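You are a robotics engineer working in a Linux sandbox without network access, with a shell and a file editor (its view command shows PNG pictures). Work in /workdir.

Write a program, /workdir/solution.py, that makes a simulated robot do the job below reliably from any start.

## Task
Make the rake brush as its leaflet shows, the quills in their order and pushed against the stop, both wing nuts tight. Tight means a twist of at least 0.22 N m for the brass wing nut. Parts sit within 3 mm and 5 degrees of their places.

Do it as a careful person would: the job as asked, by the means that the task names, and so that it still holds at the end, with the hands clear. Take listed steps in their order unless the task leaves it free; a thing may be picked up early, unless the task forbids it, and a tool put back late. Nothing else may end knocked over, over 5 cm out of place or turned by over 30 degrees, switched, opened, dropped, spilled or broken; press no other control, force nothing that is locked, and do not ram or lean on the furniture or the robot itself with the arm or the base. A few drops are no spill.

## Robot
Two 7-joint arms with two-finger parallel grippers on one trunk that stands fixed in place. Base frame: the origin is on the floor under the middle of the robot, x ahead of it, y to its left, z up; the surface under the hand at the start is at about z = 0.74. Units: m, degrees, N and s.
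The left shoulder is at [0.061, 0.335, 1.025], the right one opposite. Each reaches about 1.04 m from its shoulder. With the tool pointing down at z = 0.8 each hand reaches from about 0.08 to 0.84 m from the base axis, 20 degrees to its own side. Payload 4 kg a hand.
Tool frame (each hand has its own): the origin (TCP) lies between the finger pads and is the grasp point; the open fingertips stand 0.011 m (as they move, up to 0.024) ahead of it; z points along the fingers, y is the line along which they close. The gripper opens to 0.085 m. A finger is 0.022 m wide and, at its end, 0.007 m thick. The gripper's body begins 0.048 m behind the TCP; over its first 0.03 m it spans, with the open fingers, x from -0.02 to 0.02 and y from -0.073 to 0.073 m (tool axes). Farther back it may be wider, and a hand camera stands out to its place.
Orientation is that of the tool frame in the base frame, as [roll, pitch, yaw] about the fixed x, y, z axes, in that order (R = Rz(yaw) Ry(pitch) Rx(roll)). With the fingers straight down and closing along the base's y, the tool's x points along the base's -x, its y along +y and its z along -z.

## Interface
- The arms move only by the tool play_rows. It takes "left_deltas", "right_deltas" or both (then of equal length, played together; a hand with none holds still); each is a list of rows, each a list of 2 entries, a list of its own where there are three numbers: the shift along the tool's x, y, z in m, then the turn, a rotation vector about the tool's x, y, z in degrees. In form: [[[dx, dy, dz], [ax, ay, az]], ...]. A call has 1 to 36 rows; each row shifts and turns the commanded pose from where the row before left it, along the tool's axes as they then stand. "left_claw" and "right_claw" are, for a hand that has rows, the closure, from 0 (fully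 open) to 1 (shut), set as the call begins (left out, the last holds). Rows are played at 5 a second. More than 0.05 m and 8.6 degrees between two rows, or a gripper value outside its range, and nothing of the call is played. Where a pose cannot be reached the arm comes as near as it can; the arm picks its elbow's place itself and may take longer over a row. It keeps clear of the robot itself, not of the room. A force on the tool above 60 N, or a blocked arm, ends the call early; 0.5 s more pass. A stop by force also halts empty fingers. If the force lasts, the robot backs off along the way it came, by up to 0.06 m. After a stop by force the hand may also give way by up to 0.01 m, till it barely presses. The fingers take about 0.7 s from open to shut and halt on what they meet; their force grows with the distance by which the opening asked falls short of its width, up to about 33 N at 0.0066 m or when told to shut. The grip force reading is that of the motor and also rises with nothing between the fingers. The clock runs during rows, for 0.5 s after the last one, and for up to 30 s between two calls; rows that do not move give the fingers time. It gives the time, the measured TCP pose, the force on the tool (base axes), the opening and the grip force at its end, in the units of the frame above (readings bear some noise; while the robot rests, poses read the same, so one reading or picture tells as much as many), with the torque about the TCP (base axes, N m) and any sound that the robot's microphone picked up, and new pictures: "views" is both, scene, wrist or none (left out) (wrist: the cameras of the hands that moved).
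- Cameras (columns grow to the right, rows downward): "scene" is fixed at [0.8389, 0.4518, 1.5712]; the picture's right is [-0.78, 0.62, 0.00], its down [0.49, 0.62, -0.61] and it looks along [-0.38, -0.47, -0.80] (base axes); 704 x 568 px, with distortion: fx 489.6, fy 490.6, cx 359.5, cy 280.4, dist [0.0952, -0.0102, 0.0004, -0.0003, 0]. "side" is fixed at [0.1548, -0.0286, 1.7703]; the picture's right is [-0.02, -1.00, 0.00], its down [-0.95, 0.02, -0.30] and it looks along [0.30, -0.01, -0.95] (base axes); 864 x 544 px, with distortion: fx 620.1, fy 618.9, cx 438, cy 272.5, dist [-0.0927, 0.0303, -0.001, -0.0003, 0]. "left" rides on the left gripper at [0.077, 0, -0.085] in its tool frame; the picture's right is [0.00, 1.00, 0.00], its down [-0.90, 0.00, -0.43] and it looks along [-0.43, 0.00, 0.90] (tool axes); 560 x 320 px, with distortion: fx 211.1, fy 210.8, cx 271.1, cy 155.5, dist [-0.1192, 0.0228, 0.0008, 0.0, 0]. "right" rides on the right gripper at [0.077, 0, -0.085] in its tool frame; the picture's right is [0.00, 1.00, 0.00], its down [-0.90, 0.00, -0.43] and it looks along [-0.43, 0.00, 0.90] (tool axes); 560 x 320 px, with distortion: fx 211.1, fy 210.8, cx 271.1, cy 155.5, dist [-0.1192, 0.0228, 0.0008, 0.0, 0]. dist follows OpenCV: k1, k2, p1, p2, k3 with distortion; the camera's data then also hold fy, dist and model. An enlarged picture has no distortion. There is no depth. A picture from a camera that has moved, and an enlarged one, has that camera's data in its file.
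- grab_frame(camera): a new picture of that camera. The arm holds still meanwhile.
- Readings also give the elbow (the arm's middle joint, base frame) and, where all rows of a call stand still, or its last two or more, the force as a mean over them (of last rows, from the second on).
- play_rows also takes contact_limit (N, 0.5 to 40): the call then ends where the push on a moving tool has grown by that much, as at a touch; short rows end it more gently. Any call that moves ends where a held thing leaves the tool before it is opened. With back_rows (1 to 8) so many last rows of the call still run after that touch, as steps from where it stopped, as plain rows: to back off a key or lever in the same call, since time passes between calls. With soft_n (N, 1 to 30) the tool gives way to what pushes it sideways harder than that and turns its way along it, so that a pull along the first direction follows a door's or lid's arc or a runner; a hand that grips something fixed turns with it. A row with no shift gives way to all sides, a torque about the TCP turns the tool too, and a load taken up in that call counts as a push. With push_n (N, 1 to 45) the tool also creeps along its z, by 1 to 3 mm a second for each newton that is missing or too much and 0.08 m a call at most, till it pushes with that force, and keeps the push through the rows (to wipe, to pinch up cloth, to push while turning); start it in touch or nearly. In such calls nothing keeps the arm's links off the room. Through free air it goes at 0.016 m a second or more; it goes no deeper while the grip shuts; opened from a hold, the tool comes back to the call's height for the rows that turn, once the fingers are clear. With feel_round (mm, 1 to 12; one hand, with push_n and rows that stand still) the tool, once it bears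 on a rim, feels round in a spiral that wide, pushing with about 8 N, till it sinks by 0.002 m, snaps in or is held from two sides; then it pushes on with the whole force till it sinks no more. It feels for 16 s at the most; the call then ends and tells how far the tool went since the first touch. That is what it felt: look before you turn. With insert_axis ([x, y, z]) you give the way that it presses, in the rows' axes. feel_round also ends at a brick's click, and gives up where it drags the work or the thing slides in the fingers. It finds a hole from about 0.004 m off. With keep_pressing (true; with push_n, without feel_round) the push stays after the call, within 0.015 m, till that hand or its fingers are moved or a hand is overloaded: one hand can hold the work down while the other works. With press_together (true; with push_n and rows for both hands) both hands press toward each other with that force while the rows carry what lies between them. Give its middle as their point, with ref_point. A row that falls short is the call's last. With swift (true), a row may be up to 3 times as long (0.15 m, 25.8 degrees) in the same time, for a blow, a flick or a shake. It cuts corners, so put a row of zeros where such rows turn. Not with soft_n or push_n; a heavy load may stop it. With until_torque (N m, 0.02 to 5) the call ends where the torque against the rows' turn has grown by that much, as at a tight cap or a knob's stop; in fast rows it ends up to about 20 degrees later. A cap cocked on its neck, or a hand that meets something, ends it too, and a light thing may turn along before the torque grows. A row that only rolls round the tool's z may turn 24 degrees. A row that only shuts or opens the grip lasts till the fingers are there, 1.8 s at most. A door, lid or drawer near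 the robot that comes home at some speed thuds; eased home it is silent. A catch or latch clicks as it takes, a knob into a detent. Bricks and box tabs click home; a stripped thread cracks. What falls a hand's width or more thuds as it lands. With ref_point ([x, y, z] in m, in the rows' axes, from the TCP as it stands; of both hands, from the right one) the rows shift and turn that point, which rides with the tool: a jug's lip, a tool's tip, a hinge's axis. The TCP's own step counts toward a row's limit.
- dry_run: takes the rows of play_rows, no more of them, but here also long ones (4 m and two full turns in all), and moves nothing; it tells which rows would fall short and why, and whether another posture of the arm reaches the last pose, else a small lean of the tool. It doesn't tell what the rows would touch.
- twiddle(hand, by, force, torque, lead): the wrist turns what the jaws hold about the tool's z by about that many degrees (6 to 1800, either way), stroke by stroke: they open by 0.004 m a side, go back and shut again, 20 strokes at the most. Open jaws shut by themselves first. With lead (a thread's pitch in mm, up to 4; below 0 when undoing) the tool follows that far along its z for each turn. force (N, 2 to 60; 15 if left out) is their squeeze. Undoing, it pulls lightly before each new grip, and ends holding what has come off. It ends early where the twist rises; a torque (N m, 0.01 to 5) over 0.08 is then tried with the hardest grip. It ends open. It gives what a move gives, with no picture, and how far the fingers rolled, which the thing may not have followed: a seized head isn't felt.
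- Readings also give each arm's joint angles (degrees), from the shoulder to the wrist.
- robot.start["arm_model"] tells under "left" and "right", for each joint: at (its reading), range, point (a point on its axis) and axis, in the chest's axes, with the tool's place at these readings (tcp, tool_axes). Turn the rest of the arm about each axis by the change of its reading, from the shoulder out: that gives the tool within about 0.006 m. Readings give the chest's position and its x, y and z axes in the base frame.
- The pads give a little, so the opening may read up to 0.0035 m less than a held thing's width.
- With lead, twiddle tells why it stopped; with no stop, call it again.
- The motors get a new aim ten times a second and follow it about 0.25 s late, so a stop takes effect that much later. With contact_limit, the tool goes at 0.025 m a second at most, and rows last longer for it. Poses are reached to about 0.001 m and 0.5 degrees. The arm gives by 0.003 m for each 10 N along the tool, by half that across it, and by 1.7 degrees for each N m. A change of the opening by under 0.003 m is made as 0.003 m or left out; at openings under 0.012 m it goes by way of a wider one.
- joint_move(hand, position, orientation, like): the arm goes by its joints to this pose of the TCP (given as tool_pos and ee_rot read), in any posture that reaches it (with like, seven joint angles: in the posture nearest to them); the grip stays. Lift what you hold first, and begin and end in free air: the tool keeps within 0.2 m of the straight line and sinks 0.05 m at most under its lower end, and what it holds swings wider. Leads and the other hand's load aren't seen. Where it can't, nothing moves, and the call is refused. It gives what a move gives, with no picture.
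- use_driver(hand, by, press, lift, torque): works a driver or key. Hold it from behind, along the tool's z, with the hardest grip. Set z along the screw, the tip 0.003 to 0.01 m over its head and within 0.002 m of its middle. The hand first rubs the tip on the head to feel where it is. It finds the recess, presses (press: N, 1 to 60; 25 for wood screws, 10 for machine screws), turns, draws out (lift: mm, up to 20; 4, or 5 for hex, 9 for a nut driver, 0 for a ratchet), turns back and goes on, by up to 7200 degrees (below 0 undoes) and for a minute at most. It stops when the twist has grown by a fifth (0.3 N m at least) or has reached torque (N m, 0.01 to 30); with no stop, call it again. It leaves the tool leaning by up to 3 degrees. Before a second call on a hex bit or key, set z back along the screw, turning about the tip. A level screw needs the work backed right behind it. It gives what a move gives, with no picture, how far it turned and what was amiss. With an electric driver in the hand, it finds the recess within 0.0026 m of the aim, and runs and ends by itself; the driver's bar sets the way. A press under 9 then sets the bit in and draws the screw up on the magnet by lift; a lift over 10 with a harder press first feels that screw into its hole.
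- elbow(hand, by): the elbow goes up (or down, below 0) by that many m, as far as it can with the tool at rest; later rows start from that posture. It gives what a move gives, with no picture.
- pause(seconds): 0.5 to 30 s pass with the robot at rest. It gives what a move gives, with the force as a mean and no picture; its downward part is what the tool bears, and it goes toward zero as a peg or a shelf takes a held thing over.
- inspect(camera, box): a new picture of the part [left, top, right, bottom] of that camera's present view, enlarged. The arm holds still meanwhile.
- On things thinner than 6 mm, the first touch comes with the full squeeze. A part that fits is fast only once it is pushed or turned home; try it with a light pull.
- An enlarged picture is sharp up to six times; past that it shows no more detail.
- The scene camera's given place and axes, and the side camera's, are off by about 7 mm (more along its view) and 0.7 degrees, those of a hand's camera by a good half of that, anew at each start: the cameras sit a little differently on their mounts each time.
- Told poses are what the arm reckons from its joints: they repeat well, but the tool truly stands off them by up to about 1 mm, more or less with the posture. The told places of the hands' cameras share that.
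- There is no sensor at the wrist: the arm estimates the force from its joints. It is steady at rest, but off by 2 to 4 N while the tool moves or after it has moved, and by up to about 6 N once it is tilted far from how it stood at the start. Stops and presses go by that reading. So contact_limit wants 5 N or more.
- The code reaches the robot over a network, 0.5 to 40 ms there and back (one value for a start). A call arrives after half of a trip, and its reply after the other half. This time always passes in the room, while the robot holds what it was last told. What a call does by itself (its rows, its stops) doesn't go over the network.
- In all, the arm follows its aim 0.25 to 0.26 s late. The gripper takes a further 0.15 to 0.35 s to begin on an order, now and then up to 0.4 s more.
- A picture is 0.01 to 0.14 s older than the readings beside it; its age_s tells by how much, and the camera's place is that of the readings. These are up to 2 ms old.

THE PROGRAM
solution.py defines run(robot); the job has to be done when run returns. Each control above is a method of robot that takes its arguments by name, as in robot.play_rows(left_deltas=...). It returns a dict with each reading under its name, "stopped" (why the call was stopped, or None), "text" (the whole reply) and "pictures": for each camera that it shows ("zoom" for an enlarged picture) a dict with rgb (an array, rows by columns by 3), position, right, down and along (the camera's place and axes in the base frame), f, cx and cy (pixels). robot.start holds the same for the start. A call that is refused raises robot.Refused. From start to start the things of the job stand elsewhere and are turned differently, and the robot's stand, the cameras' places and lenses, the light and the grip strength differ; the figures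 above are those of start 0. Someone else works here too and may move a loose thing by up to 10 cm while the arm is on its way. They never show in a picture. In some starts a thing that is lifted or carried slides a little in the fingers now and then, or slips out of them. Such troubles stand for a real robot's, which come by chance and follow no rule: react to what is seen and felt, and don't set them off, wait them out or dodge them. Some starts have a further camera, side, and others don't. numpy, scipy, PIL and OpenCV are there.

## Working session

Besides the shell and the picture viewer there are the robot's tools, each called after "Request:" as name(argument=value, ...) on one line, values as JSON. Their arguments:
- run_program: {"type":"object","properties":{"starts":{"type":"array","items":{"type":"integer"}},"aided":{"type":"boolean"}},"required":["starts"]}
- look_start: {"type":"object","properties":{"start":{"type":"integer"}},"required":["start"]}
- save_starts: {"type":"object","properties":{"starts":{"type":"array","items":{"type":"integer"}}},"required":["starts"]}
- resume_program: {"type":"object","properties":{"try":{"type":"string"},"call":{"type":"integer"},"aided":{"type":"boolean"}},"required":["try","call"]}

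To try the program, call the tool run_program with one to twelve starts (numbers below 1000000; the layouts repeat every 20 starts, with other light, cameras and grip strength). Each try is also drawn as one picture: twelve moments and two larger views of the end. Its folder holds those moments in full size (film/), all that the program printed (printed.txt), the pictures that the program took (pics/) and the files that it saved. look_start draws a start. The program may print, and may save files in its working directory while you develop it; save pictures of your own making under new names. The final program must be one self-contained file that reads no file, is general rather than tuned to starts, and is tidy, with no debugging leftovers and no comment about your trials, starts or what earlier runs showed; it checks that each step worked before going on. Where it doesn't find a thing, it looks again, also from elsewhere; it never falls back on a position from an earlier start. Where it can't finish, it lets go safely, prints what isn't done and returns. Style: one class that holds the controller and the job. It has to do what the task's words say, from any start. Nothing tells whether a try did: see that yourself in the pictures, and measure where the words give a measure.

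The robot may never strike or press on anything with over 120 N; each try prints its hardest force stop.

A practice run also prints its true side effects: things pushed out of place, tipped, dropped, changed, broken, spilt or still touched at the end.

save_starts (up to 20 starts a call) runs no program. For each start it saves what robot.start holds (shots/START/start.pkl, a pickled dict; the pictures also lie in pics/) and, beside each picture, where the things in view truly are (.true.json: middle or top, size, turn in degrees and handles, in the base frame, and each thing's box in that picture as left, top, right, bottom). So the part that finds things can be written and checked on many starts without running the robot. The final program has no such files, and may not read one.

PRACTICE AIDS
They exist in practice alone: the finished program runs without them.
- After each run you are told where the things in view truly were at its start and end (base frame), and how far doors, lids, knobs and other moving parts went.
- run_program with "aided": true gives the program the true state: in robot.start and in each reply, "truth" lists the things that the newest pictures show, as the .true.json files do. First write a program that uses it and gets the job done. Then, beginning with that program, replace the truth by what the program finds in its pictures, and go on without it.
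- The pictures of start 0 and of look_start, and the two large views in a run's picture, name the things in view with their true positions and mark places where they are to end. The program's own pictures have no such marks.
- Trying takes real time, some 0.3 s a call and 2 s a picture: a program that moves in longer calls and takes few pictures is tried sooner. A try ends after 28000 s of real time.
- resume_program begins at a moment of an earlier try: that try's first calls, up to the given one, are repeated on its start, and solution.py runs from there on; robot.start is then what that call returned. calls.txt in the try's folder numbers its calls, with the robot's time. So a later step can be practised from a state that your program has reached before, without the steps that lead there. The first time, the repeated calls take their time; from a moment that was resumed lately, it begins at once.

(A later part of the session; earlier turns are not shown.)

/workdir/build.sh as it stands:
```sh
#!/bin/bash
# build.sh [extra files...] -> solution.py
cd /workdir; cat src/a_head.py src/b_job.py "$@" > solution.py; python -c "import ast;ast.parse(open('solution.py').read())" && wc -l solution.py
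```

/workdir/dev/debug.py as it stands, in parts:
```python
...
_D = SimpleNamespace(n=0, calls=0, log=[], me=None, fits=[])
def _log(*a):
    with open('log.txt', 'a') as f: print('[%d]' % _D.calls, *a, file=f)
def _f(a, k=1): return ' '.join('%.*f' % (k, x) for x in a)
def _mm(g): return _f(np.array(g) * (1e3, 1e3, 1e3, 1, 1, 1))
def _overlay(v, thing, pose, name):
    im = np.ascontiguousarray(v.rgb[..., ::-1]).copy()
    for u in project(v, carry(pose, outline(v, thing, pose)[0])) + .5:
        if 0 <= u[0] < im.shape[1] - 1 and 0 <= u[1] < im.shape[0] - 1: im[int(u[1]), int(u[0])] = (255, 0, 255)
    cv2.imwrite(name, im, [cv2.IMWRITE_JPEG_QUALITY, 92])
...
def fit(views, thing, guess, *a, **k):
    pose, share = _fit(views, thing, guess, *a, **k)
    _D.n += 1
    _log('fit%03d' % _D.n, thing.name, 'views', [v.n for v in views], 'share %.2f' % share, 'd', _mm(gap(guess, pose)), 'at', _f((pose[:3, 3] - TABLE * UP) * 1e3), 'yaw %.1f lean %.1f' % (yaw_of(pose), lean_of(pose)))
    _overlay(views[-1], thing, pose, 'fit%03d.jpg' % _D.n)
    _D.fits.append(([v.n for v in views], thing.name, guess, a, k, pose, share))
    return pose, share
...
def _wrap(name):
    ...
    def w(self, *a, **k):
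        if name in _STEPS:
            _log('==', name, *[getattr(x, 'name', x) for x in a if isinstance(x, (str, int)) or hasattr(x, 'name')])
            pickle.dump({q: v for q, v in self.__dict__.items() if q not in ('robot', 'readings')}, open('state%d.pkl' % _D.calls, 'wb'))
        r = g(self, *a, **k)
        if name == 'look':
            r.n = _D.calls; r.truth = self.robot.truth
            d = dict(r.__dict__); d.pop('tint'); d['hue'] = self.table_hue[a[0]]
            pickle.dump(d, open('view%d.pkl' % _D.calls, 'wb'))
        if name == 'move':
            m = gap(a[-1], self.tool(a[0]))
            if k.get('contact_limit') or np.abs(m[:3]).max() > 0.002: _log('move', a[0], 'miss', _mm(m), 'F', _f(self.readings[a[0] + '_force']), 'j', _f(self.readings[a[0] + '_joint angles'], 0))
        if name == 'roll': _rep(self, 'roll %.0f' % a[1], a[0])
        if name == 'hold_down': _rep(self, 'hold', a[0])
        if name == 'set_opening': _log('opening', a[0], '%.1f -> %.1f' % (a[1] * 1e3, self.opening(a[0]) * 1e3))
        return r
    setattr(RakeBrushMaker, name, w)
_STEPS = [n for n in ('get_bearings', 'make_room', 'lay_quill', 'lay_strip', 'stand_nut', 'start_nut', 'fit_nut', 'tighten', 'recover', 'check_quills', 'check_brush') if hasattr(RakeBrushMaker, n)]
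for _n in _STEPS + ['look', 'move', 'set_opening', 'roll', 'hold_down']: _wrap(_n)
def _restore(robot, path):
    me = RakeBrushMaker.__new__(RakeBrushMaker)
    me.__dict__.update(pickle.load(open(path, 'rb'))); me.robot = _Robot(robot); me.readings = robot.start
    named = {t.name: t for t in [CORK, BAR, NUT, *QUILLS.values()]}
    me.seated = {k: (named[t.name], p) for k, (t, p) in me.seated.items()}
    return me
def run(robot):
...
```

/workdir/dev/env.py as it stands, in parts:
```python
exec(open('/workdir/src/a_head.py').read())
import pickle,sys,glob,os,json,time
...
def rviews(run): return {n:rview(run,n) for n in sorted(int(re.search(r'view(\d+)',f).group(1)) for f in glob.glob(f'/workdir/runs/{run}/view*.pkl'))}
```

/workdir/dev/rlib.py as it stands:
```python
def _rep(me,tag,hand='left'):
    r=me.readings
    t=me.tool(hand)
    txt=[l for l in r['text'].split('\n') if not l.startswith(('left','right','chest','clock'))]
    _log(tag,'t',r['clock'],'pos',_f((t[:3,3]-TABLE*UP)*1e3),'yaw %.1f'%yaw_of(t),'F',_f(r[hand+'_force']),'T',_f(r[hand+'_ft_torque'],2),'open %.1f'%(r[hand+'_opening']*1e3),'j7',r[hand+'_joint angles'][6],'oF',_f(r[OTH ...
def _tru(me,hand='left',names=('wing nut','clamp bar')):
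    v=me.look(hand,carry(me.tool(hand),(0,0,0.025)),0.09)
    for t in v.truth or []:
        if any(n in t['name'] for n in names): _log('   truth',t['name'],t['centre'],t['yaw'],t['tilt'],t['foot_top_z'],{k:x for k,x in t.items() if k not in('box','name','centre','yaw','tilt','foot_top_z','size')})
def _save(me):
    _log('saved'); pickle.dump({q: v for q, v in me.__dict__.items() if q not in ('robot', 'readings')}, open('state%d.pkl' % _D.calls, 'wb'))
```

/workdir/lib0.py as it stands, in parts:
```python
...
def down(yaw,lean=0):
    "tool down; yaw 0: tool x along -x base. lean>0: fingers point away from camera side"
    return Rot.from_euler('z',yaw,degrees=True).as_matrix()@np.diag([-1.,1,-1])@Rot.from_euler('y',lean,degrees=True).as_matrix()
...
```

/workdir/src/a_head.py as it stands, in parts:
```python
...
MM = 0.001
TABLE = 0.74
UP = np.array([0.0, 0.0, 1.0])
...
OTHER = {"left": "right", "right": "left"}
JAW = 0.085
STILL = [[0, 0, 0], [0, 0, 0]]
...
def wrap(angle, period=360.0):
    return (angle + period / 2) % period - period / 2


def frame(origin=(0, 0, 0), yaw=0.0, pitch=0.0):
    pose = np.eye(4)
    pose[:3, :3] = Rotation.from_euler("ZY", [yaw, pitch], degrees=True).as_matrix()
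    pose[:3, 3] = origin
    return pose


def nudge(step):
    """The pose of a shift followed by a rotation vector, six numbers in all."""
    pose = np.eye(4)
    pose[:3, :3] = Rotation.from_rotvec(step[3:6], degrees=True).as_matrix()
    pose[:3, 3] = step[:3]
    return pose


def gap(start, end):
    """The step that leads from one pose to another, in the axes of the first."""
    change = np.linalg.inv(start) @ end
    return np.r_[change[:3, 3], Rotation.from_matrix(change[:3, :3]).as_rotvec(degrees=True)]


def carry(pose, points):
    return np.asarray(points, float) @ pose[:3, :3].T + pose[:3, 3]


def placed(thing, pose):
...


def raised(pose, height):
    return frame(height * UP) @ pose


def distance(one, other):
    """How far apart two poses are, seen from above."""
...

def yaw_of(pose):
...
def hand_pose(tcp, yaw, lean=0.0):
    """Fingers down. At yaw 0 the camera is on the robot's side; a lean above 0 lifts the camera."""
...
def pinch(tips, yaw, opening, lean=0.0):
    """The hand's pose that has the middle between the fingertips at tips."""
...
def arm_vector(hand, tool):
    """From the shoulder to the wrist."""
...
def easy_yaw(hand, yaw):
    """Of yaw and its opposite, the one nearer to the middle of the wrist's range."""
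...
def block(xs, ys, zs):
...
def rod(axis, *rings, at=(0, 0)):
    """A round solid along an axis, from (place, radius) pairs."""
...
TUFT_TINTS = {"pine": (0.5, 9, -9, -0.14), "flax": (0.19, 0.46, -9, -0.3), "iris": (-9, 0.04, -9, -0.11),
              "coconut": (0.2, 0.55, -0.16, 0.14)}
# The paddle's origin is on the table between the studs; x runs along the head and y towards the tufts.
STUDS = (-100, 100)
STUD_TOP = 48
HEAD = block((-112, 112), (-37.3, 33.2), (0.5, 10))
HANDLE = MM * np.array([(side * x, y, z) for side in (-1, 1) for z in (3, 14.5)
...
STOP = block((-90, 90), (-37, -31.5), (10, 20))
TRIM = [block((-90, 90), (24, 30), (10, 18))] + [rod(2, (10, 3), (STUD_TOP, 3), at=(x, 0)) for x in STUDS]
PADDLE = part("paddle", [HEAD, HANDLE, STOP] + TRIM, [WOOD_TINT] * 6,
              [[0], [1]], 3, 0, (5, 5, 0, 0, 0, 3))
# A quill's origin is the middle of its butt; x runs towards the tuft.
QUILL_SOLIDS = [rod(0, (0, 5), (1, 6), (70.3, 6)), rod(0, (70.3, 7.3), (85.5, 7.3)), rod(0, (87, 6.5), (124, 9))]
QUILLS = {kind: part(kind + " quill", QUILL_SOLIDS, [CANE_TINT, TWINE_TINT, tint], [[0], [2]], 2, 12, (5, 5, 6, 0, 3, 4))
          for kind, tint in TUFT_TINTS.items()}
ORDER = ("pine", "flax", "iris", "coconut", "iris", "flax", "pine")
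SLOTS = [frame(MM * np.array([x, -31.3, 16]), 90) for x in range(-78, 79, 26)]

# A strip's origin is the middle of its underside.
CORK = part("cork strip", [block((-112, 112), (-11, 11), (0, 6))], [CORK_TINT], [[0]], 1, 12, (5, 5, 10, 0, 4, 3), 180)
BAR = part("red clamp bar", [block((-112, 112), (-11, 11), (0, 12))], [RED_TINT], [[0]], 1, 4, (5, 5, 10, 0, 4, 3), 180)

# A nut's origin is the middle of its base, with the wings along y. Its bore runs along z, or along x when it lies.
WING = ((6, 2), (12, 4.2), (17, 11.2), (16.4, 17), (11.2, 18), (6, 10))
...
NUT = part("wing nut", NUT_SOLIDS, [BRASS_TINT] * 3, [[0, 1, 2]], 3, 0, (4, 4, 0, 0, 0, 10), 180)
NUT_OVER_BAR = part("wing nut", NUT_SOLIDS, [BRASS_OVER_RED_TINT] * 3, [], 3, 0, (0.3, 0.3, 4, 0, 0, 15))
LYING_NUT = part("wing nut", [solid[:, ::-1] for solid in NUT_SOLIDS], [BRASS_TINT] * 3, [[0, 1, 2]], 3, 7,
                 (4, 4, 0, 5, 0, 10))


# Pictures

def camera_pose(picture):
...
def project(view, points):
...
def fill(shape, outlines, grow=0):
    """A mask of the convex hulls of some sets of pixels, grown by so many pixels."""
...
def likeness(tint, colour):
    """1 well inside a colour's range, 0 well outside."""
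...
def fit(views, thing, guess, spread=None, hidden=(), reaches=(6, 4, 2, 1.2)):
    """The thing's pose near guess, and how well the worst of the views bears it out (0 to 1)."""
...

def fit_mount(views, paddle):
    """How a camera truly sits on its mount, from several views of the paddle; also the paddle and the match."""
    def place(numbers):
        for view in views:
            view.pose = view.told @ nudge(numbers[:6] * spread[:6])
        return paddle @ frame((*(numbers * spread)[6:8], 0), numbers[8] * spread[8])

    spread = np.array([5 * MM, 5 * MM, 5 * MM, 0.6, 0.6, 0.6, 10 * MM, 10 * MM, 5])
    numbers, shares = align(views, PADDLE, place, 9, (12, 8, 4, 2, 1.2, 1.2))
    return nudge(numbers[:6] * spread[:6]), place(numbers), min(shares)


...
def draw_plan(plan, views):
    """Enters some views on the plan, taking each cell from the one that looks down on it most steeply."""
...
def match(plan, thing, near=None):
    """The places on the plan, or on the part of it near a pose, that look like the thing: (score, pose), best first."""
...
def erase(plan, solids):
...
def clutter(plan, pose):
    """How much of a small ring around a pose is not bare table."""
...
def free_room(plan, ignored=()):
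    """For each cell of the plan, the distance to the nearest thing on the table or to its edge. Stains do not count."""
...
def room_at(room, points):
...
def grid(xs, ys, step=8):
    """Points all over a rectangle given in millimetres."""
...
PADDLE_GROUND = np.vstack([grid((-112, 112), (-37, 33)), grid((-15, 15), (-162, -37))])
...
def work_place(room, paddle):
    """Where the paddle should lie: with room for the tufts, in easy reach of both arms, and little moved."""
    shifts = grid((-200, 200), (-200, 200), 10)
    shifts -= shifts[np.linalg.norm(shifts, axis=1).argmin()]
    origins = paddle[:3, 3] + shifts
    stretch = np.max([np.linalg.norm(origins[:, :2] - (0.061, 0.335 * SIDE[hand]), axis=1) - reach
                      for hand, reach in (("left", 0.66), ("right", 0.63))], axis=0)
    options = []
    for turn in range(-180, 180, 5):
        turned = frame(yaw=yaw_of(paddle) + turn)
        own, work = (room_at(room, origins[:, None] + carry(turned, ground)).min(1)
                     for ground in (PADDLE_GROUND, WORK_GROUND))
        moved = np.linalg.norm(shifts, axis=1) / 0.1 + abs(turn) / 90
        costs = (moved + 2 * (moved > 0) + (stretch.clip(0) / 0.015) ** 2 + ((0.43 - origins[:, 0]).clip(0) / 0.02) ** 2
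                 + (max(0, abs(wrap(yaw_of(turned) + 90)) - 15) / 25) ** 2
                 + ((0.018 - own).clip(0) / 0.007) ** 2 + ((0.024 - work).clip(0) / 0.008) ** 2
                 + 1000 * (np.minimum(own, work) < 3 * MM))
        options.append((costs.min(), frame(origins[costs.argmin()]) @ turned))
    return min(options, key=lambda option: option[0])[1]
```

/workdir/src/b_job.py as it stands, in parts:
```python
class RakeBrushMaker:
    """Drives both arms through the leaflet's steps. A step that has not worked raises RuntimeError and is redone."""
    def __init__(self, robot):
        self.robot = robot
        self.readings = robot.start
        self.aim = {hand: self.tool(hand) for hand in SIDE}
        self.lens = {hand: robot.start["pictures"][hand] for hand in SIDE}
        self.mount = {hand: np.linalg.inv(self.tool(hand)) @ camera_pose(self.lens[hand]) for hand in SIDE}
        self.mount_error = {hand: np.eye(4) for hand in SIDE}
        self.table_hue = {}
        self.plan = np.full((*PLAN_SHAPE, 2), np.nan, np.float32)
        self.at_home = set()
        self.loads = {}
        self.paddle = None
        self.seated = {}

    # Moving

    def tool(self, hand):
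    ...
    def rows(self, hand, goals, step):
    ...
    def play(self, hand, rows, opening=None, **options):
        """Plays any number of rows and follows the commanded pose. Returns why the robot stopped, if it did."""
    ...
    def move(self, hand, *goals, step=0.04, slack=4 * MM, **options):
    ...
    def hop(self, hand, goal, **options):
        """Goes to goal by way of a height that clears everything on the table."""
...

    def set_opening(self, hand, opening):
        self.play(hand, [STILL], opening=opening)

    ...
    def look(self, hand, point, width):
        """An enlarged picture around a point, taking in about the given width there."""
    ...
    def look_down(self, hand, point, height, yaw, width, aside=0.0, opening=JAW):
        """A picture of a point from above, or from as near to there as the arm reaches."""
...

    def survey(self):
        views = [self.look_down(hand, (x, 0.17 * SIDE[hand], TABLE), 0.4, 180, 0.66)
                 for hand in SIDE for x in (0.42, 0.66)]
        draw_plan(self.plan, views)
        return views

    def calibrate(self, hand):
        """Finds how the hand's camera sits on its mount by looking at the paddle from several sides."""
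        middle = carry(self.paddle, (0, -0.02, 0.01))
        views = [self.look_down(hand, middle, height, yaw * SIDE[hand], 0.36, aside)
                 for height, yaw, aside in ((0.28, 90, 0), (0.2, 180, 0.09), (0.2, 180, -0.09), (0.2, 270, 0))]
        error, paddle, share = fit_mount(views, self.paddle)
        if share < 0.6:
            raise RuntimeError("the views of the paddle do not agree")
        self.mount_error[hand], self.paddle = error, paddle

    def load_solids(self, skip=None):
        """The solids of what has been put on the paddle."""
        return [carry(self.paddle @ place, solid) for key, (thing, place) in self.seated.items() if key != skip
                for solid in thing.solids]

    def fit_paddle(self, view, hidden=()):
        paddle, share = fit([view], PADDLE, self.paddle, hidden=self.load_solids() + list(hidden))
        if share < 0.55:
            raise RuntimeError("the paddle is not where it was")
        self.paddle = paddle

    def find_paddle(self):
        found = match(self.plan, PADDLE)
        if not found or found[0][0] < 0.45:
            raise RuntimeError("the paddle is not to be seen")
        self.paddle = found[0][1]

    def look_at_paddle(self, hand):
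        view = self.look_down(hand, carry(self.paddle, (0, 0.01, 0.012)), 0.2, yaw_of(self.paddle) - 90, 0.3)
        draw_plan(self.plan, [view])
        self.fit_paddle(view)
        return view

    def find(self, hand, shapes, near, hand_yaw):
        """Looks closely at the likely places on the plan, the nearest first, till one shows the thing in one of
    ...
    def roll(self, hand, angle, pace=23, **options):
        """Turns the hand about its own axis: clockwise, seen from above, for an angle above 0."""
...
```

View /workdir/v/m.png

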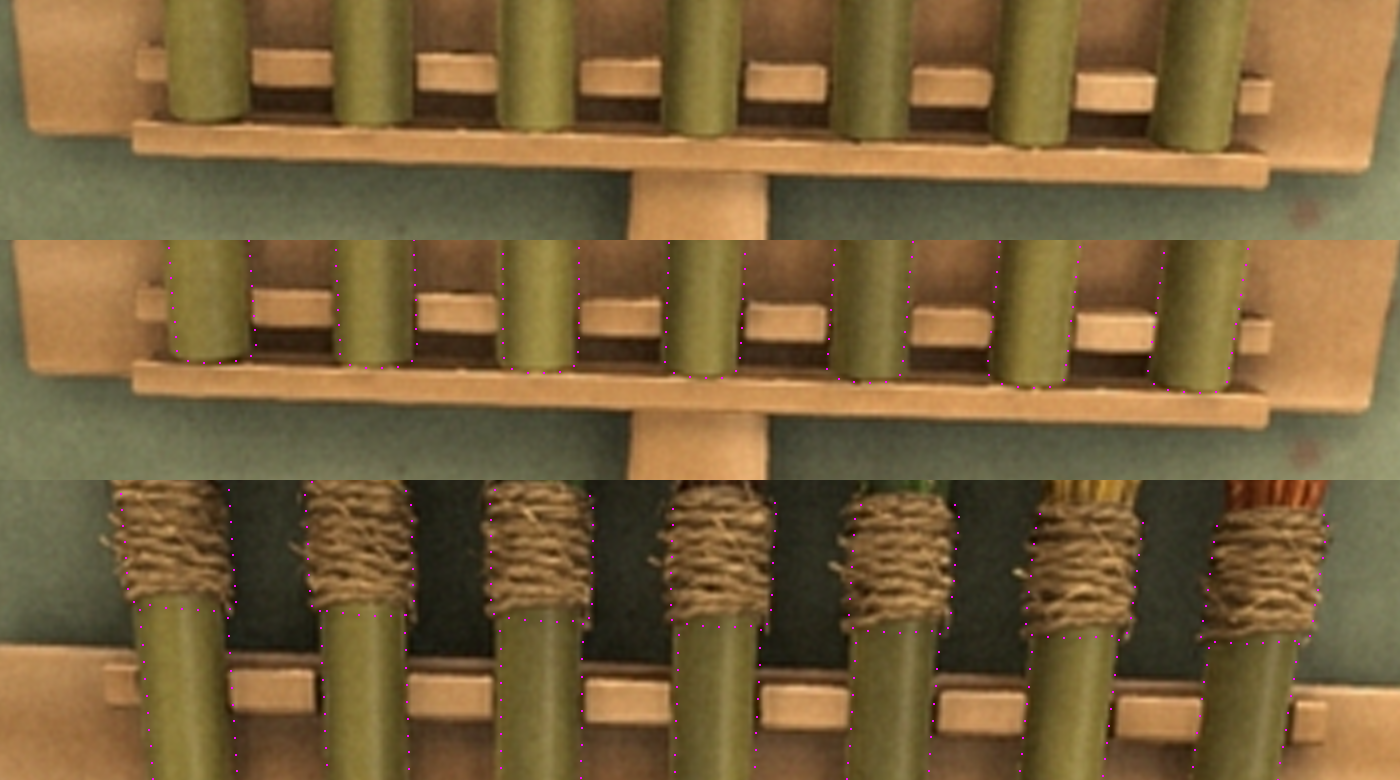

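```bash
cd /workdir && cp src/b_job.py dev/b_job_old.py && python - <<'E'
s=open('src/a_head.py').read()
s=s.replace('''QUILL_SOLIDS = [rod(0, (0, 5), (1, 6), (70.3, 6)), rod(0, (70.3, 7.3), (85.5, 7.3)), rod(0, (87, 6.5), (124, 9))]''',
'''QUILL_SOLIDS = [rod(0, (0, 5), (1, 6), (71.4, 6)), rod(0, (71.4, 7.3), (86.6, 7.3)), rod(0, (88, 6.5), (124, 9))]''')
s=s.replace('''SLOTS = [frame(MM * np.array([x, -31.3, 16]), 90) for x in range(-78, 79, 26)]
''','')
s=s.replace('''STUDS = (-100, 100)
STUD_TOP = 48
''','''STUDS = {"left": -100, "right": 100}
STUD_TOP = 48
BAR_TOP = 40
''')
s=s.replace("for x in STUDS]","for x in STUDS.values()]")
s=s.replace('''# A nut's origin''','''# What is laid on the paddle, in the leaflet's order, and where.
LAYERS = [(QUILLS[kind], frame((x * MM, -31.3 * MM, 16 * MM), 90)) for kind, x in zip(ORDER, range(-78, 79, 26))]
LAYERS += [(CORK, frame(22 * MM * UP)), (BAR, frame(28 * MM * UP))]

# A nut's origin''')
s=s.replace('''                 (4, 4, 0, 5, 0, 10))
''','''                 (4, 4, 0, 5, 0, 10))
PITCH = 1.0
# The nuts must be tight to 0.22 N m. The arm's torque reading is only good to about 0.3 N m, so it must show more.
TIGHT_READING = 0.7
''')
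s=s.replace("(max(0, abs(wrap(yaw_of(turned) + 90)) - 15) / 25) ** 2","(max(0, abs(wrap(yaw_of(turned) + 90)) - 15) / 14) ** 2")
s=s.replace('''def fit_mount(''','''def tuft_kind(view, pose):
    """The kind of quill whose colour the tuft of the quill at pose has."""
    tints = view.tint[fill(view.tint.shape, [project(view, carry(pose, rod(0, (92, 4), (115, 4))))])]
    return max(TUFT_TINTS, key=lambda kind: likeness(tints, TUFT_TINTS[kind]).sum())


def fit_mount(''')
open('src/a_head.py','w').write(s)

s=open('src/b_job.py').read()
a=s.index("    def survey(self):")
head=s[:a]
head=head.replace('''        self.mount_error = {hand: np.eye(4) for hand in SIDE}
''','''        self.mount_error = {hand: np.eye(4) for hand in SIDE}
        self.calibrated = set()
''').replace('''        self.seated = {}

''','''        self.work_place = None
        self.seated = {}
        self.nut_levels = {}
        self.tight = set()
        self.retries = 0

''').replace('''    def set_opening(''','''    def roll(self, hand, angle, pace, **options):
        """Turns the hand about its own axis by pace degrees a row: clockwise from above for an angle above 0."""
        count = max(1, int(np.ceil(abs(angle) / pace)))
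        return self.play(hand, [[[0, 0, 0], [0, 0, angle / count]]] * count, **options)

    def touch_down(self, hand, goal):
        """Lowers the hand towards goal till what it holds bears on something."""
        self.play(hand, self.rows(hand, [goal], 2 * MM), contact_limit=6)

    def set_opening(''')
body='''    def survey(self):
        views = [self.look_down(hand, (x, 0.17 * SIDE[hand], TABLE), 0.4 - 0.03 * (self.retries % 3), 180, 0.66)
                 for hand in SIDE for x in (0.42, 0.66)]
        draw_plan(self.plan, views)
        return views

    def calibrate(self, hand):
        """Finds how the hand's camera sits on its mount by looking at the paddle from several sides."""
        middle = carry(self.paddle, (0, -0.02, 0.01))
        views = [self.look_down(hand, middle, height, yaw * SIDE[hand], 0.36, aside)
                 for height, yaw, aside in ((0.28, 90, 0), (0.2, 180, 0.09), (0.2, 180, -0.09), (0.2, 270, 0))]
        error, paddle, share = fit_mount(views, self.paddle)
        if share < 0.6:
            raise RuntimeError("the views of the paddle do not agree")
        self.mount_error[hand], self.paddle = error, paddle
        self.calibrated.add(hand)

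    def cargo(self, paddle, layers=None):
        """The solids of what is on the paddle, or of some of its layers."""
        solids = [solid for layer in (self.seated if layers is None else layers)
                  for solid in placed(LAYERS[layer][0], paddle @ LAYERS[layer][1])]
        return solids + [carry(paddle, rod(2, (38, 19), (65, 19), at=(STUDS[hand], 0))) for hand in self.nut_levels]

    def fit_paddle(self, view, hidden=()):
        paddle, share = fit([view], PADDLE, self.paddle, hidden=self.cargo(self.paddle) + list(hidden))
        if share < 0.55:
            raise RuntimeError("the paddle is not where it was")
        self.paddle = paddle

    def find_paddle(self, views):
        guesses = [pose for _, pose in match(self.plan, PADDLE)[:3]] + [self.paddle] * (self.paddle is not None)
        fits = [fit([min(views, key=lambda view: distance(view.pose, guess))], PADDLE, guess, (10, 10, 5, 0, 0, 5),
                    self.cargo(guess), (12, 8, 4, 3)) for guess in guesses]
        pose, share = max(fits, key=lambda item: item[1], default=(None, 0))
        if share < 0.45:
            raise RuntimeError("the paddle is not to be seen")
        self.paddle = frame((*pose[:2, 3], TABLE), yaw_of(pose))

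    def look_at_paddle(self, hand):
        view = self.look_down(hand, carry(self.paddle, (0, 0.01, 0.012)), 0.2, yaw_of(self.paddle) - 90, 0.3)
        draw_plan(self.plan, [view])
        self.fit_paddle(view)
        return view

    def in_place(self, view, layer):
        """Whether a picture shows a layer in its place: a quill in its slot and at the stop, a strip down on the studs."""
        thing, place = LAYERS[layer]
        above = [other for other in self.seated if other > layer and other >= len(ORDER)]
        if thing is CORK and above:
            return True
        is_quill = layer < len(ORDER)
        pose, share = fit([view], thing, self.paddle @ place, (4, 2, 0, 0, 0, 2) if is_quill else (4, 4, 4, 0, 3, 2),
                          self.cargo(self.paddle, above))
        limits = ((2.2 if above else 1.4, 2, 1, 1, 1, 3) if is_quill else (2.5, 2.5, 3, 1, 2.5, 2))
        return share > 0.5 and (np.abs(gap(self.paddle @ place, pose) / (MM, MM, MM, 1, 1, 1)) < limits).all()

    def take_stock(self, hand):
        """Looks at the paddle and strikes off what is not in its place. Returns the names of that."""
        view = self.look_at_paddle(hand)
        amiss = []
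        for layer in sorted(self.seated, reverse=True):
            if not self.in_place(view, layer):
                amiss.append(self.seated.pop(layer).thing.name)
        return amiss

    def look_at_stud(self, hand):
        """Looks at the stud on the hand's side and notes how far down its nut is. Returns the nut's pose, or None."""
        stud = frame((STUDS[hand] * MM, 0, 42.5 * MM))
        self.hop(hand, hand_pose(carry(self.paddle @ stud, 55 * MM * UP), yaw_of(self.paddle) - 90), opening=46 * MM,
                 slack=0.01)
        view = self.look(hand, (self.paddle @ stud)[:3, 3], 0.26)
        self.nut_levels[hand] = STUD_TOP
        self.fit_paddle(view)
        pose, share = max((fit([view], NUT_OVER_BAR, self.paddle @ stud @ frame(yaw=yaw)) for yaw in range(0, 180, 30)),
                          key=lambda item: item[1])
        self.nut_levels[hand] = (pose[2, 3] - TABLE) / MM
        if share > 0.55:
            return pose
        del self.nut_levels[hand]
        return None

    def find(self, hand, shapes, near, hand_yaw):
        """Looks closely at the likely places on the plan, the nearest first, till one shows the thing in one of
        its shapes. Returns that shape, its pose and the view."""
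        small = shapes[0] is NUT
        plan = self.plan.copy()
        erase(plan, self.cargo(self.paddle, [layer for layer in self.seated if small or LAYERS[layer][0] is shapes[0]]))
        found = [(distance(pose, near) + 10 * max(0, 0.55 - score) + 0.5 * small * clutter(plan, pose), shape, pose)
                 for shape in shapes for score, pose in match(plan, shape)]
        for _ in range(3 + self.retries):
            if not found:
                break
            _, shape, guess = min(found, key=lambda item: item[0])
            found = [item for item in found if distance(item[2], guess) > 20 * MM]
            corners = np.vstack(shape.solids)
            length = np.ptp(corners, axis=0).max()
            view = self.look_down(hand, carry(guess, (corners.min(0) + corners.max(0)) / 2), max(0.19, 1.2 * length),
                                  hand_yaw(guess), 0.07 + 1.9 * length, aside=0.06 * SIDE[hand] * (-1) ** self.retries)
            draw_plan(self.plan, [view])
            fits = [(shape, *fit([view], shape, pose)) for shape in shapes for _, pose in match(self.plan, shape, guess)[:2]]
            shape, pose, share = max(fits, key=lambda item: item[2], default=(None, None, 0))
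            if share > 0.55 and (not shape.name.endswith("quill") or shape is QUILLS[tuft_kind(view, pose)]):
                return shape, pose, view
        raise RuntimeError(f"the {shapes[0].name} is not to be seen")

    # Handling

    def approach(self, hand, thing, pose, view, grasp_of, opening, width):
        """Goes to just above a thing and returns its pose, measured from there and in the earlier view."""
        grasp = grasp_of(pose)
        self.hop(hand, raised(grasp, 35 * MM), opening=opening)
        close = self.look(hand, carry(grasp, (0.03 if thing.name != NUT.name else 0, 0, 0.024)), width)
        pose, share = fit([view, close], thing, pose, spread=np.maximum(thing.spread, (0, 0, 5, 0, 0, 0)).tolist())
        if share < 0.5:
            raise RuntimeError(f"the {thing.name} is not where it was")
        return pose

    def take(self, hand, thing, pose, grasp, width, opening):
        """Goes down to grasp and shuts on a thing of the given width, which the given opening lets go again."""
        self.move(hand, raised(grasp, 25 * MM), grasp, step=0.01, contact_limit=12)
        self.set_opening(hand, 0)
        self.loads[hand] = SimpleNamespace(thing=thing, grip=np.linalg.inv(self.tool(hand)) @ pose, width=width,
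                                           opening=opening, origin=self.tool(hand))
        erase(self.plan, placed(thing, pose))
        if not self.holds(hand):
            raise RuntimeError(f"the {thing.name} is not well between the fingers")

    def holds(self, hand):
        return -4.5 * MM < self.opening(hand) - self.loads[hand].width < 2 * MM

    def release(self, hand):
        """Opens and lifts the hand. Returns what it held."""
        self.set_opening(hand, self.loads[hand].opening)
        load = self.loads.pop(hand)
        self.move(hand, raised(self.aim[hand], 30 * MM), step=0.02, slack=0.02)
        return load

    def put_back(self, hand):
        """Frees a hand, first setting down a loose thing that it still holds where it was taken."""
        load = self.loads[hand]
        origin, load.origin = load.origin, None
        if origin is not None and self.opening(hand) > 5 * MM and np.abs(gap(origin, self.tool(hand))[:3]).max() > 3 * MM:
            self.hop(hand, raised(origin, 20 * MM), step=0.03, slack=0.01)
            self.touch_down(hand, origin)
        load.opening = max(load.opening, min(JAW, self.opening(hand) + 4 * MM))
        self.release(hand)

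    def line_up(self, hand, place, spread, point, width):
        """From one picture of the load and the paddle, the hand's pose that has the load at a place on the paddle."""
        load = self.loads[hand]
        view = self.look(hand, point, width)
        pose, share = fit([view], load.thing, view.tool @ load.grip, spread)
        if share < 0.5 or not self.holds(hand):
            raise RuntimeError(f"the {load.thing.name} has shifted in the hand")
        load.grip = np.linalg.inv(view.tool) @ pose
        self.fit_paddle(view, placed(load.thing, pose))
        return self.paddle @ place @ np.linalg.inv(load.grip)

    def leave_in_place(self, hand, layer):
        self.seated[layer] = self.release(hand)
        amiss = self.take_stock(hand)
        if amiss:
            raise RuntimeError("not in place: " + ", ".join(amiss))

    # The steps

    def get_bearings(self):
        """Frees the hands and looks at everything afresh."""
        for hand in list(self.loads):
            self.put_back(hand)
        views = self.survey()
        self.find_paddle(views)
        for hand in ("right", "left"):
            if hand not in self.calibrated:
                self.calibrate(hand)
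        for view in views:
            view.pose = view.told @ self.mount_error[view.hand]
        draw_plan(self.plan, views)
        if self.seated:
            self.take_stock("right")
        if self.work_place is None or np.abs(carry(self.work_place, HEAD) - carry(self.paddle, HEAD)).max() > 30 * MM:
            self.make_room()
        if len(self.seated) == len(LAYERS):
            for hand in SIDE:
                self.look_at_stud(hand)

    def make_room(self):
        """Shifts the paddle if the tufts would lie on something or an arm could not reach it."""
        own = placed(PADDLE, self.paddle) + self.cargo(self.paddle)
        if len(ORDER) in self.seated:
            own.append(carry(self.paddle, block((-135, 135), (-30, 30), (0,))))
        room = free_room(self.plan, own)
        goal = work_place(room, self.paddle)
        way = gap(self.paddle, goal)
        if np.linalg.norm(way[:3]) > 15 * MM or abs(way[5]) > 7:
            hand = "left" if self.paddle[1, 3] + goal[1, 3] > 0 else "right"
            self.look_at_paddle(hand)
            yaw = easy_yaw(hand, yaw_of(self.paddle) + 90 + way[5] / 2) - way[5] / 2
            grasp = pinch(carry(self.paddle, (0, -0.054, 0.003)), yaw, 24 * MM)
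            self.hop(hand, raised(grasp, 45 * MM), opening=42 * MM)
            self.take(hand, PADDLE, self.paddle, grasp, 24 * MM, 42 * MM)
            self.loads[hand].origin = None
            swept = [carry(self.paddle @ nudge(way * share), PADDLE_GROUND) for share in np.linspace(0.1, 1, 19)]
            height = (4 if room_at(room, np.array(swept)).min() > 4 * MM else 32) * MM
            end = goal @ np.linalg.inv(self.loads[hand].grip)
            self.move(hand, raised(grasp, height), step=0.02)
            self.move(hand, raised(end, height), step=0.02)
            self.play(hand, self.rows(hand, [end], 0.005), contact_limit=10)
            self.release(hand)
            self.paddle = goal
            self.take_stock(hand)
            draw_plan(self.plan, [self.look_down(hand, carry(goal, (0, -0.03, 0)), 0.36, 180, 0.66)])
        self.work_place = self.paddle

    def lay_quill(self, layer):
        """Takes a quill by its cane, brings it over its slot, pushes it against the stop and sets it down."""
        hand, (quill, place) = "right", LAYERS[layer]
        _, pose, view = self.find(hand, [quill], self.paddle @ place, lambda pose: yaw_of(pose) + 180)
        x, y, _ = carry(np.linalg.inv(self.paddle), pose[:3, 3]) / MM
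        in_a_slot = abs(x) < 90 and -45 < y < -15 and abs(wrap(yaw_of(pose) - yaw_of(self.paddle) - 90)) < 10
        along = (12 - y if in_a_slot else 43.5) * MM

        def grasp_of(pose):
            return pinch(carry(pose, (along, 0, -3.5 * MM)), yaw_of(pose) + 180, 12 * MM)

        pose = self.approach(hand, quill, pose, view, grasp_of, (16 if in_a_slot else 22) * MM, 0.24)
        pose = frame(pose[:3, 3] + along * pose[2, 0] * UP, yaw_of(pose))
        self.take(hand, quill, pose, grasp_of(pose), 12 * MM, 16 * MM)
        goal = self.paddle @ place @ np.linalg.inv(self.loads[hand].grip)
        self.hop(hand, raised(goal, 22 * MM), step=0.03)
        goal = self.line_up(hand, place, (4, 2, 0, 0, 0, 2), carry(goal, (0.02, 0, 0.012)), 0.26)
        way = [raised(goal, up * MM) @ frame((ahead * MM, 0, 0)) for ahead, up in ((3, 15), (3, 6.5), (-1.4, 6.5), (-2, 0.8))]
        self.move(hand, *way[:3], step=0.005, contact_limit=15)
        self.touch_down(hand, way[3])
        self.leave_in_place(hand, layer)

    def lay_strip(self, layer):
        """Takes the cork or the bar near its middle, where the fingers have room, and lowers it over both studs."""
        hand, (strip, place) = "left", LAYERS[layer]
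        _, pose, view = self.find(hand, [strip], self.paddle, lambda pose: easy_yaw(hand, yaw_of(pose)))
        room = free_room(self.plan, placed(strip, pose))
        lying = frame(pose[:3, 3], easy_yaw(hand, yaw_of(pose)))

        def awkwardness(along):
            fingers = carry(lying, grid((along - 11, along + 11), (-30, 30)))
            return abs(along + 18) / 40 + (0.008 - room_at(room, fingers[None]).min()).clip(0) / 0.004

        along = sorted(range(-58, 43, 20), key=awkwardness)[self.retries % 3] * MM

        def grasp_of(pose):
            yaw = easy_yaw(hand, yaw_of(pose))
            ahead = along * np.sign(pose[:3, 0] @ frame(yaw=yaw)[:3, 0])
            return pinch(carry(pose, (ahead, 0, (1 if strip is CORK else 3) * MM)), yaw, 22 * MM)

        pose = self.approach(hand, strip, pose, view, grasp_of, 34 * MM, 0.5)
        self.take(hand, strip, pose, grasp_of(pose), 22 * MM, 30 * MM)
        grip = self.loads[hand].grip
        place = min((place, place @ frame(yaw=180)),
                    key=lambda place: abs(wrap(yaw_of(self.paddle @ place @ np.linalg.inv(grip)) - 155 * SIDE[hand])))
        goal = self.paddle @ place @ np.linalg.inv(grip)
        above_studs = STUD_TOP * MM - place[2, 3]
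        self.hop(hand, raised(goal, above_studs + 10 * MM), step=0.03)
        for height in (above_studs + 3 * MM, 2 * MM):
            goal = self.line_up(hand, place, (4, 2, 2, 0, 2, 2), carry(goal, (0.03, 0, 0.024)), 0.5)
            self.move(hand, raised(goal, height), step=0.005, contact_limit=10)
        self.loads[hand].laid_with = np.linalg.inv(self.paddle) @ goal
        self.leave_in_place(hand, layer)

    def take_off(self, layer):
        """Takes a strip off again, to get at what lies under it."""
        hand, laid = "left", self.seated[layer]
        self.look_at_paddle(hand)
        grasp = self.paddle @ laid.laid_with
        self.hop(hand, raised(grasp, 35 * MM), opening=30 * MM)
        self.take(hand, laid.thing, grasp @ laid.grip, grasp, 22 * MM, 34 * MM)
        del self.seated[layer]
        self.loads[hand].origin = laid.origin
        self.get_bearings()

    def stand_nut(self, hand, pose, view):
        """Takes a lying nut by its wing tips and tips it over onto its base, on a free spot beside the handle."""
        def grasp_of(pose):
            return pinch(carry(pose, (13 * MM, 0, 0)) - 2.7 * MM * UP, yaw_of(pose) + 180, 34 * MM, -15)

        pose = self.approach(hand, LYING_NUT, pose, view, grasp_of, 46 * MM, 0.1)
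        pose[2, 3] = TABLE + 7 * MM
        self.take(hand, LYING_NUT, pose, grasp_of(pose), 34 * MM, 46 * MM)
        room = free_room(self.plan)
        yaw = yaw_of(self.paddle) + 90 + 90 * SIDE[hand]
        spots = carry(self.paddle, grid((-60 * SIDE[hand], -240 * SIDE[hand]), (-95, -240)))
        cramped = np.array([0.33 - np.linalg.norm(arm_vector(hand, hand_pose(spot, yaw, 55))) for spot in spots])
        costs = (np.linalg.norm(spots - pose[:3, 3], axis=1) + 30 * (0.05 - room_at(room, spots[None])[0]).clip(0)
                 + 10 * cramped.clip(0))
        spot = spots[costs.argmin()]
        goal = hand_pose((0, 0, 0), yaw, 55)
        nut = goal @ self.loads[hand].grip
        goal[:3, 3] = spot - nut[:3, 3] + (1 * MM + nut[2, 3] - placed(LYING_NUT, nut)[0][:, 2].min()) * UP
        self.hop(hand, hand_pose(spot + 0.08 * UP, yaw), step=0.03)
        self.move(hand, raised(goal, 30 * MM), step=0.03)
        self.move(hand, goal, step=0.005, contact_limit=12)
        self.release(hand)
        draw_plan(self.plan, [self.look_down(hand, spot, 0.19, yaw, 0.3)])
        return frame(spot)

    def take_nut(self, hand):
        """Takes a nut upright by its wing tips, standing it up first if it lies."""
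        def grasp_of(pose):
            return pinch(carry(pose, (0, 0, 7 * MM)), easy_yaw(hand, yaw_of(pose)), 34 * MM)

        near = self.paddle @ frame((STUDS[hand] * MM, -0.15, 0))
        shape, pose, view = self.find(hand, [NUT, LYING_NUT], near, lambda pose: 180)
        if shape is LYING_NUT:
            near = self.stand_nut(hand, pose, view)
            shape, pose, view = self.find(hand, [NUT, LYING_NUT], near, lambda pose: easy_yaw(hand, yaw_of(pose)))
        if shape is LYING_NUT:
            raise RuntimeError("the wing nut has not stayed upright")
        pose = self.approach(hand, NUT, pose, view, grasp_of, 46 * MM, 0.1)
        pose[2, 3] = TABLE
        self.take(hand, NUT_OVER_BAR, pose, grasp_of(pose), 34 * MM, 46 * MM)

    def start_nut(self, hand):
        """Sets a nut on the stud on the hand's side and gives it its first turn."""
        def level():
            return ((self.tool(hand) @ load.grip)[2, 3] - TABLE) / MM

        self.take_nut(hand)
        load = self.loads[hand]
        place = min((frame((STUDS[hand] * MM, 0, STUD_TOP * MM), yaw) for yaw in (90, 270)),
                    key=lambda place: abs(wrap(yaw_of(self.paddle @ place @ np.linalg.inv(load.grip)) - 180)))
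        # A touch on the bar tells how deep the nut sits in the fingers.
        on_bar = self.paddle @ frame((-0.45 * STUDS[hand] * MM, 0, (BAR_TOP - STUD_TOP) * MM)) @ place @ np.linalg.inv(load.grip)
        self.hop(hand, raised(on_bar, 10 * MM), step=0.03)
        self.touch_down(hand, raised(on_bar, -6 * MM))
        if abs(level() - BAR_TOP) > 4:
            raise RuntimeError("the wing nut has shifted in the hand")
        load.grip[2, 3] += (level() - BAR_TOP) * MM
        goal = self.paddle @ place @ np.linalg.inv(load.grip)
        self.move(hand, raised(on_bar, 18 * MM), raised(goal, 10 * MM), step=0.01)
        for height in (4, 2):
            goal = self.line_up(hand, place, (4, 4, 0, 0, 0, 6), carry(goal, (0, 0, 0.035)), 0.22)
            self.move(hand, raised(goal, height * MM), step=0.005, contact_limit=10)
        self.touch_down(hand, raised(goal, -6 * MM))
        if level() > STUD_TOP - 1:
            self.play(hand, [STILL] * 5, push_n=8, feel_round=3)
        if level() > STUD_TOP - 1 or not self.holds(hand):
            raise RuntimeError("the wing nut has not gone onto its stud")
        load.origin = None
        self.roll(hand, 140, 12, push_n=6)
        self.release(hand)
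        if self.look_at_stud(hand) is None:
            raise RuntimeError("the wing nut has not stayed on its stud")

    def hold_down(self, hand):
        """Presses on the bar with shut fingers, leaning away from the other hand, so that the brush cannot turn."""
        edge = carry(self.paddle, (0.55 * STUDS[hand] * MM, 0, BAR_TOP * MM))
        press = pinch(edge, yaw_of(self.paddle) + 90 + 90 * SIDE[hand], 0, 35) @ frame((11 * MM, 0, 0))
        self.hop(hand, press @ frame(-40 * MM * UP), opening=0)
        self.move(hand, press @ frame(-3 * MM * UP), step=0.01, contact_limit=20, slack=8 * MM)
        self.loads[hand] = SimpleNamespace(opening=0, origin=None)
        self.play(hand, [STILL] * 5, push_n=14, insert_axis=(-UP @ press[:3, :3]).tolist(), keep_pressing=True)
        if self.readings[hand + "_force"][2] < 7 or abs(self.tool(hand)[2, 3] - press[2, 3]) > 5 * MM:
            raise RuntimeError("the fingers do not bear on the bar")

    def stroke(self, hand, end, pace):
        """Grips the nut by its hub and turns it till the hand's yaw is end. Returns whether it came tight."""
        self.set_opening(hand, 0)
        if not 10 * MM < self.opening(hand) < 22 * MM:
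            raise RuntimeError("the wing nut is not well between the fingers")
        for _ in range(8):
            rest = wrap(yaw_of(self.aim[hand]) - end - 90) + 90
            if rest < 3:
                return False
            if self.roll(hand, rest, pace, until_torque=0.6):
                for _ in range(4):
                    self.roll(hand, 3, 1.5)
                    if self.readings[hand + "_ft_torque"][2] > TIGHT_READING:
                        return True
        raise RuntimeError("the wrist does not get round")

    def screw_down(self, hand, down_to):
        """Turns a nut in half turns, slowly near the bar, till its base is at a level (mm) or it is tight."""
        self.hold_down(OTHER[hand])
        nut = self.look_at_stud(hand)
        if nut is None:
            raise RuntimeError("the wing nut is not on its stud")
        end = 90 - 15 * SIDE[hand]
        turn = (yaw_of(nut) + 90 - end) % 180
        grasp = pinch(carry(nut, 5 * MM * UP), end + turn, 14 * MM)
        self.move(hand, raised(grasp, 30 * MM))
        self.move(hand, grasp, step=0.01, contact_limit=10)
        self.loads[hand] = SimpleNamespace(opening=46 * MM, origin=None)
        level = self.nut_levels[hand]
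        while True:
            level -= PITCH * turn / 360
            tight = self.stroke(hand, end, 23 if level > BAR_TOP - 0.7 else 5)
            if tight or level < down_to:
                break
            self.play(hand, [[[0, 0, PITCH * turn / 360 * MM], [0, 0, 0]]], opening=46 * MM)
            self.roll(hand, -180, 23)
            turn = 180
        self.release(hand)
        self.release(OTHER[hand])
        if self.look_at_stud(hand) is None or self.nut_levels[hand] > max(down_to, BAR_TOP - 1) + 1:
            raise RuntimeError("the wing nut has not gone down")
        if tight:
            self.tight.add(hand)
        elif down_to < BAR_TOP:
            raise RuntimeError("the wing nut has not come tight")

    # The job

    def open_steps(self):
        """What is still to do, in order: each step in words, its method and that method's arguments."""
        missing = [layer for layer in range(len(LAYERS)) if layer not in self.seated]
        steps = [(f"taking the {LAYERS[layer][0].name} off again", self.take_off, layer)
                 for layer in sorted(self.seated, reverse=True) if missing and layer >= max(len(ORDER), missing[0])]
        steps += [(f"laying the {LAYERS[layer][0].name}", self.lay_quill if layer < len(ORDER) else self.lay_strip, layer)
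                  for layer in missing]
        if self.nut_levels:
            steps = []
        steps += [(f"starting the {hand} wing nut", self.start_nut, hand) for hand in SIDE if hand not in self.nut_levels]
        if self.nut_levels.get("right", STUD_TOP) > BAR_TOP + 2:
            steps.append(("running the right wing nut down", self.screw_down, "right", BAR_TOP + 1))
        return steps + [(f"tightening the {hand} wing nut", self.screw_down, hand, BAR_TOP - 3.5)
                        for hand in SIDE if hand not in self.tight]

    def run(self):
        upset = True
        for _ in range(60):
            try:
                if upset:
                    self.get_bearings()
                    upset = False
                if not self.open_steps():
                    self.take_stock("right")
                    break
                _, step, *arguments = self.open_steps()[0]
                step(*arguments)
                self.retries = 0
            except (RuntimeError, self.robot.Refused) as trouble:
                print(f"Setback: {trouble}")
                upset = True
                self.retries += 1
                if self.retries > 7:
                    break
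        self.finish()

    def finish(self):
        """Lets go of everything, parks the arms and says what is not done."""
        for action in (self.put_back, self.put_back, self.go_home):
            for hand in list(self.loads if action == self.put_back else SIDE):
                try:
                    action(hand)
                except (RuntimeError, self.robot.Refused) as trouble:
                    print(f"While clearing the {hand} hand: {trouble}")
        undone = [f"laying the {thing.name}" for layer, (thing, _) in enumerate(LAYERS) if layer not in self.seated]
        undone += [f"tightening the {hand} wing nut" for hand in SIDE if hand not in self.tight]
        print("Not done: " + "; ".join(undone) if undone else "The rake brush is made.")


def run(robot):
    RakeBrushMaker(robot).run()
'''
open('src/b_job.py','w').write(head+body)

s=open('dev/debug.py').read()
a=s.index("_STEPS = ["); b=s.index("def _restore")
s=s[:a]+'''_STEPS = ['get_bearings', 'make_room', 'lay_quill', 'lay_strip', 'take_off', 'stand_nut', 'start_nut', 'screw_down', 'finish']
for _n in _STEPS + ['look', 'move', 'set_opening', 'roll', 'hold_down', 'touch_down', 'look_at_stud']: _wrap(_n)
_print = print
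def print(*a, **k):
    _print(*a, **k)
    if 'file' not in k: _log('PRINT', *a)
'''+s[b:]
s=s.replace("    me.seated = {k: (named[t.name], p) for k, (t, p) in me.seated.items()}\n","    for load in me.seated.values(): load.thing = named[load.thing.name]\n")
s=s.replace("        if name == 'roll': _rep(self, 'roll %.0f' % a[1], a[0])\n","        if name == 'roll' and a[1] > 0: _rep(self, 'roll %.0f' % a[1], a[0])\n        if name == 'touch_down': _log('touch', a[0], 'miss', _mm(gap(a[1], self.tool(a[0]))), 'F', _f(self.readings[a[0] + '_force']))\n        if name == 'look_at_stud': _log('levels', self.nut_levels)\n")
s=s.replace("        r = g(self, *a, **k)\n","        r = g(self, *a, **k)\n",1)
s=s.replace("def _log(*a):\n    with open('log.txt', 'a') as f: print('[%d]' % _D.calls, *a, file=f)","def _log(*a):\n    with open('log.txt', 'a') as f: print('[%d]' % _D.calls, *a, file=f)")
s=s.replace("    _overlay(views[-1], thing, pose, 'fit%03d.jpg' % _D.n)\n","")
s+='''def _rep(me,tag,hand='left'):
    r=me.readings
    t=me.tool(hand)
    txt=[l[:40] for l in r['text'].split('\\n') if not l.startswith(('left','right','chest','clock','stopped'))]
    _log(tag,'t',r['clock'],'z %.1f'%((t[2,3]-TABLE)*1e3),'yaw %.1f'%yaw_of(t),'F',_f(r[hand+'_force']),'Tz %.2f'%r[hand+'_ft_torque'][2],'open %.1f'%(r[hand+'_opening']*1e3),'j7',r[hand+'_joint angles'][6],'oF',_f(r[OTHER[hand]+'_force']),*txt)
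'''
open('dev/debug.py','w').write(s)
s=open('dev/rlib.py').read()
open('dev/rlib.py','w').write(s[s.index("def _tru"):])
E
cat dev/debug.py | sed -n 1,80p | grep -n "view%d\|state%d" ; ./build.sh dev/debug.py; python -m pyflakes solution.py 2>/dev/null | head; python - <<'E'
exec(open('/workdir/dev/env.py').read())
F=load('runs/012_start0/fits.pkl')
V=rviews('012_start0')
for ns,name,guess,a,k,pose,share in F:
    if 'quill' in name and len(ns)==1: print(name,tuft_kind(V[ns[0]],pose),end='; ')
E
df -h /workdir | tail -1; du -sh runs/012_start0 runs
```

```text
47:            pickle.dump({q: v for q, v in self.__dict__.items() if q not in ('robot', 'readings')}, open('state%d.pkl' % _D.calls, 'wb'))
52:            pickle.dump(d, open('view%d.pkl' % _D.calls, 'wb'))
1143 solution.py
pine quill pine; pine quill pine; pine quill pine; flax quill flax; flax quill flax; flax quill flax; iris quill iris; iris quill iris; iris quill iris; coconut quill coconut; coconut quill coconut; coconut quill coconut; iris quill iris; iris quill iris; iris quill iris; flax quill flax; flax quill flax; flax quill flax; pine quill pine; pine quill pine; pine quill pine; /dev/vda        252G  2.4G   79G   3% /
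80M	runs/012_start0
730M	runs
```

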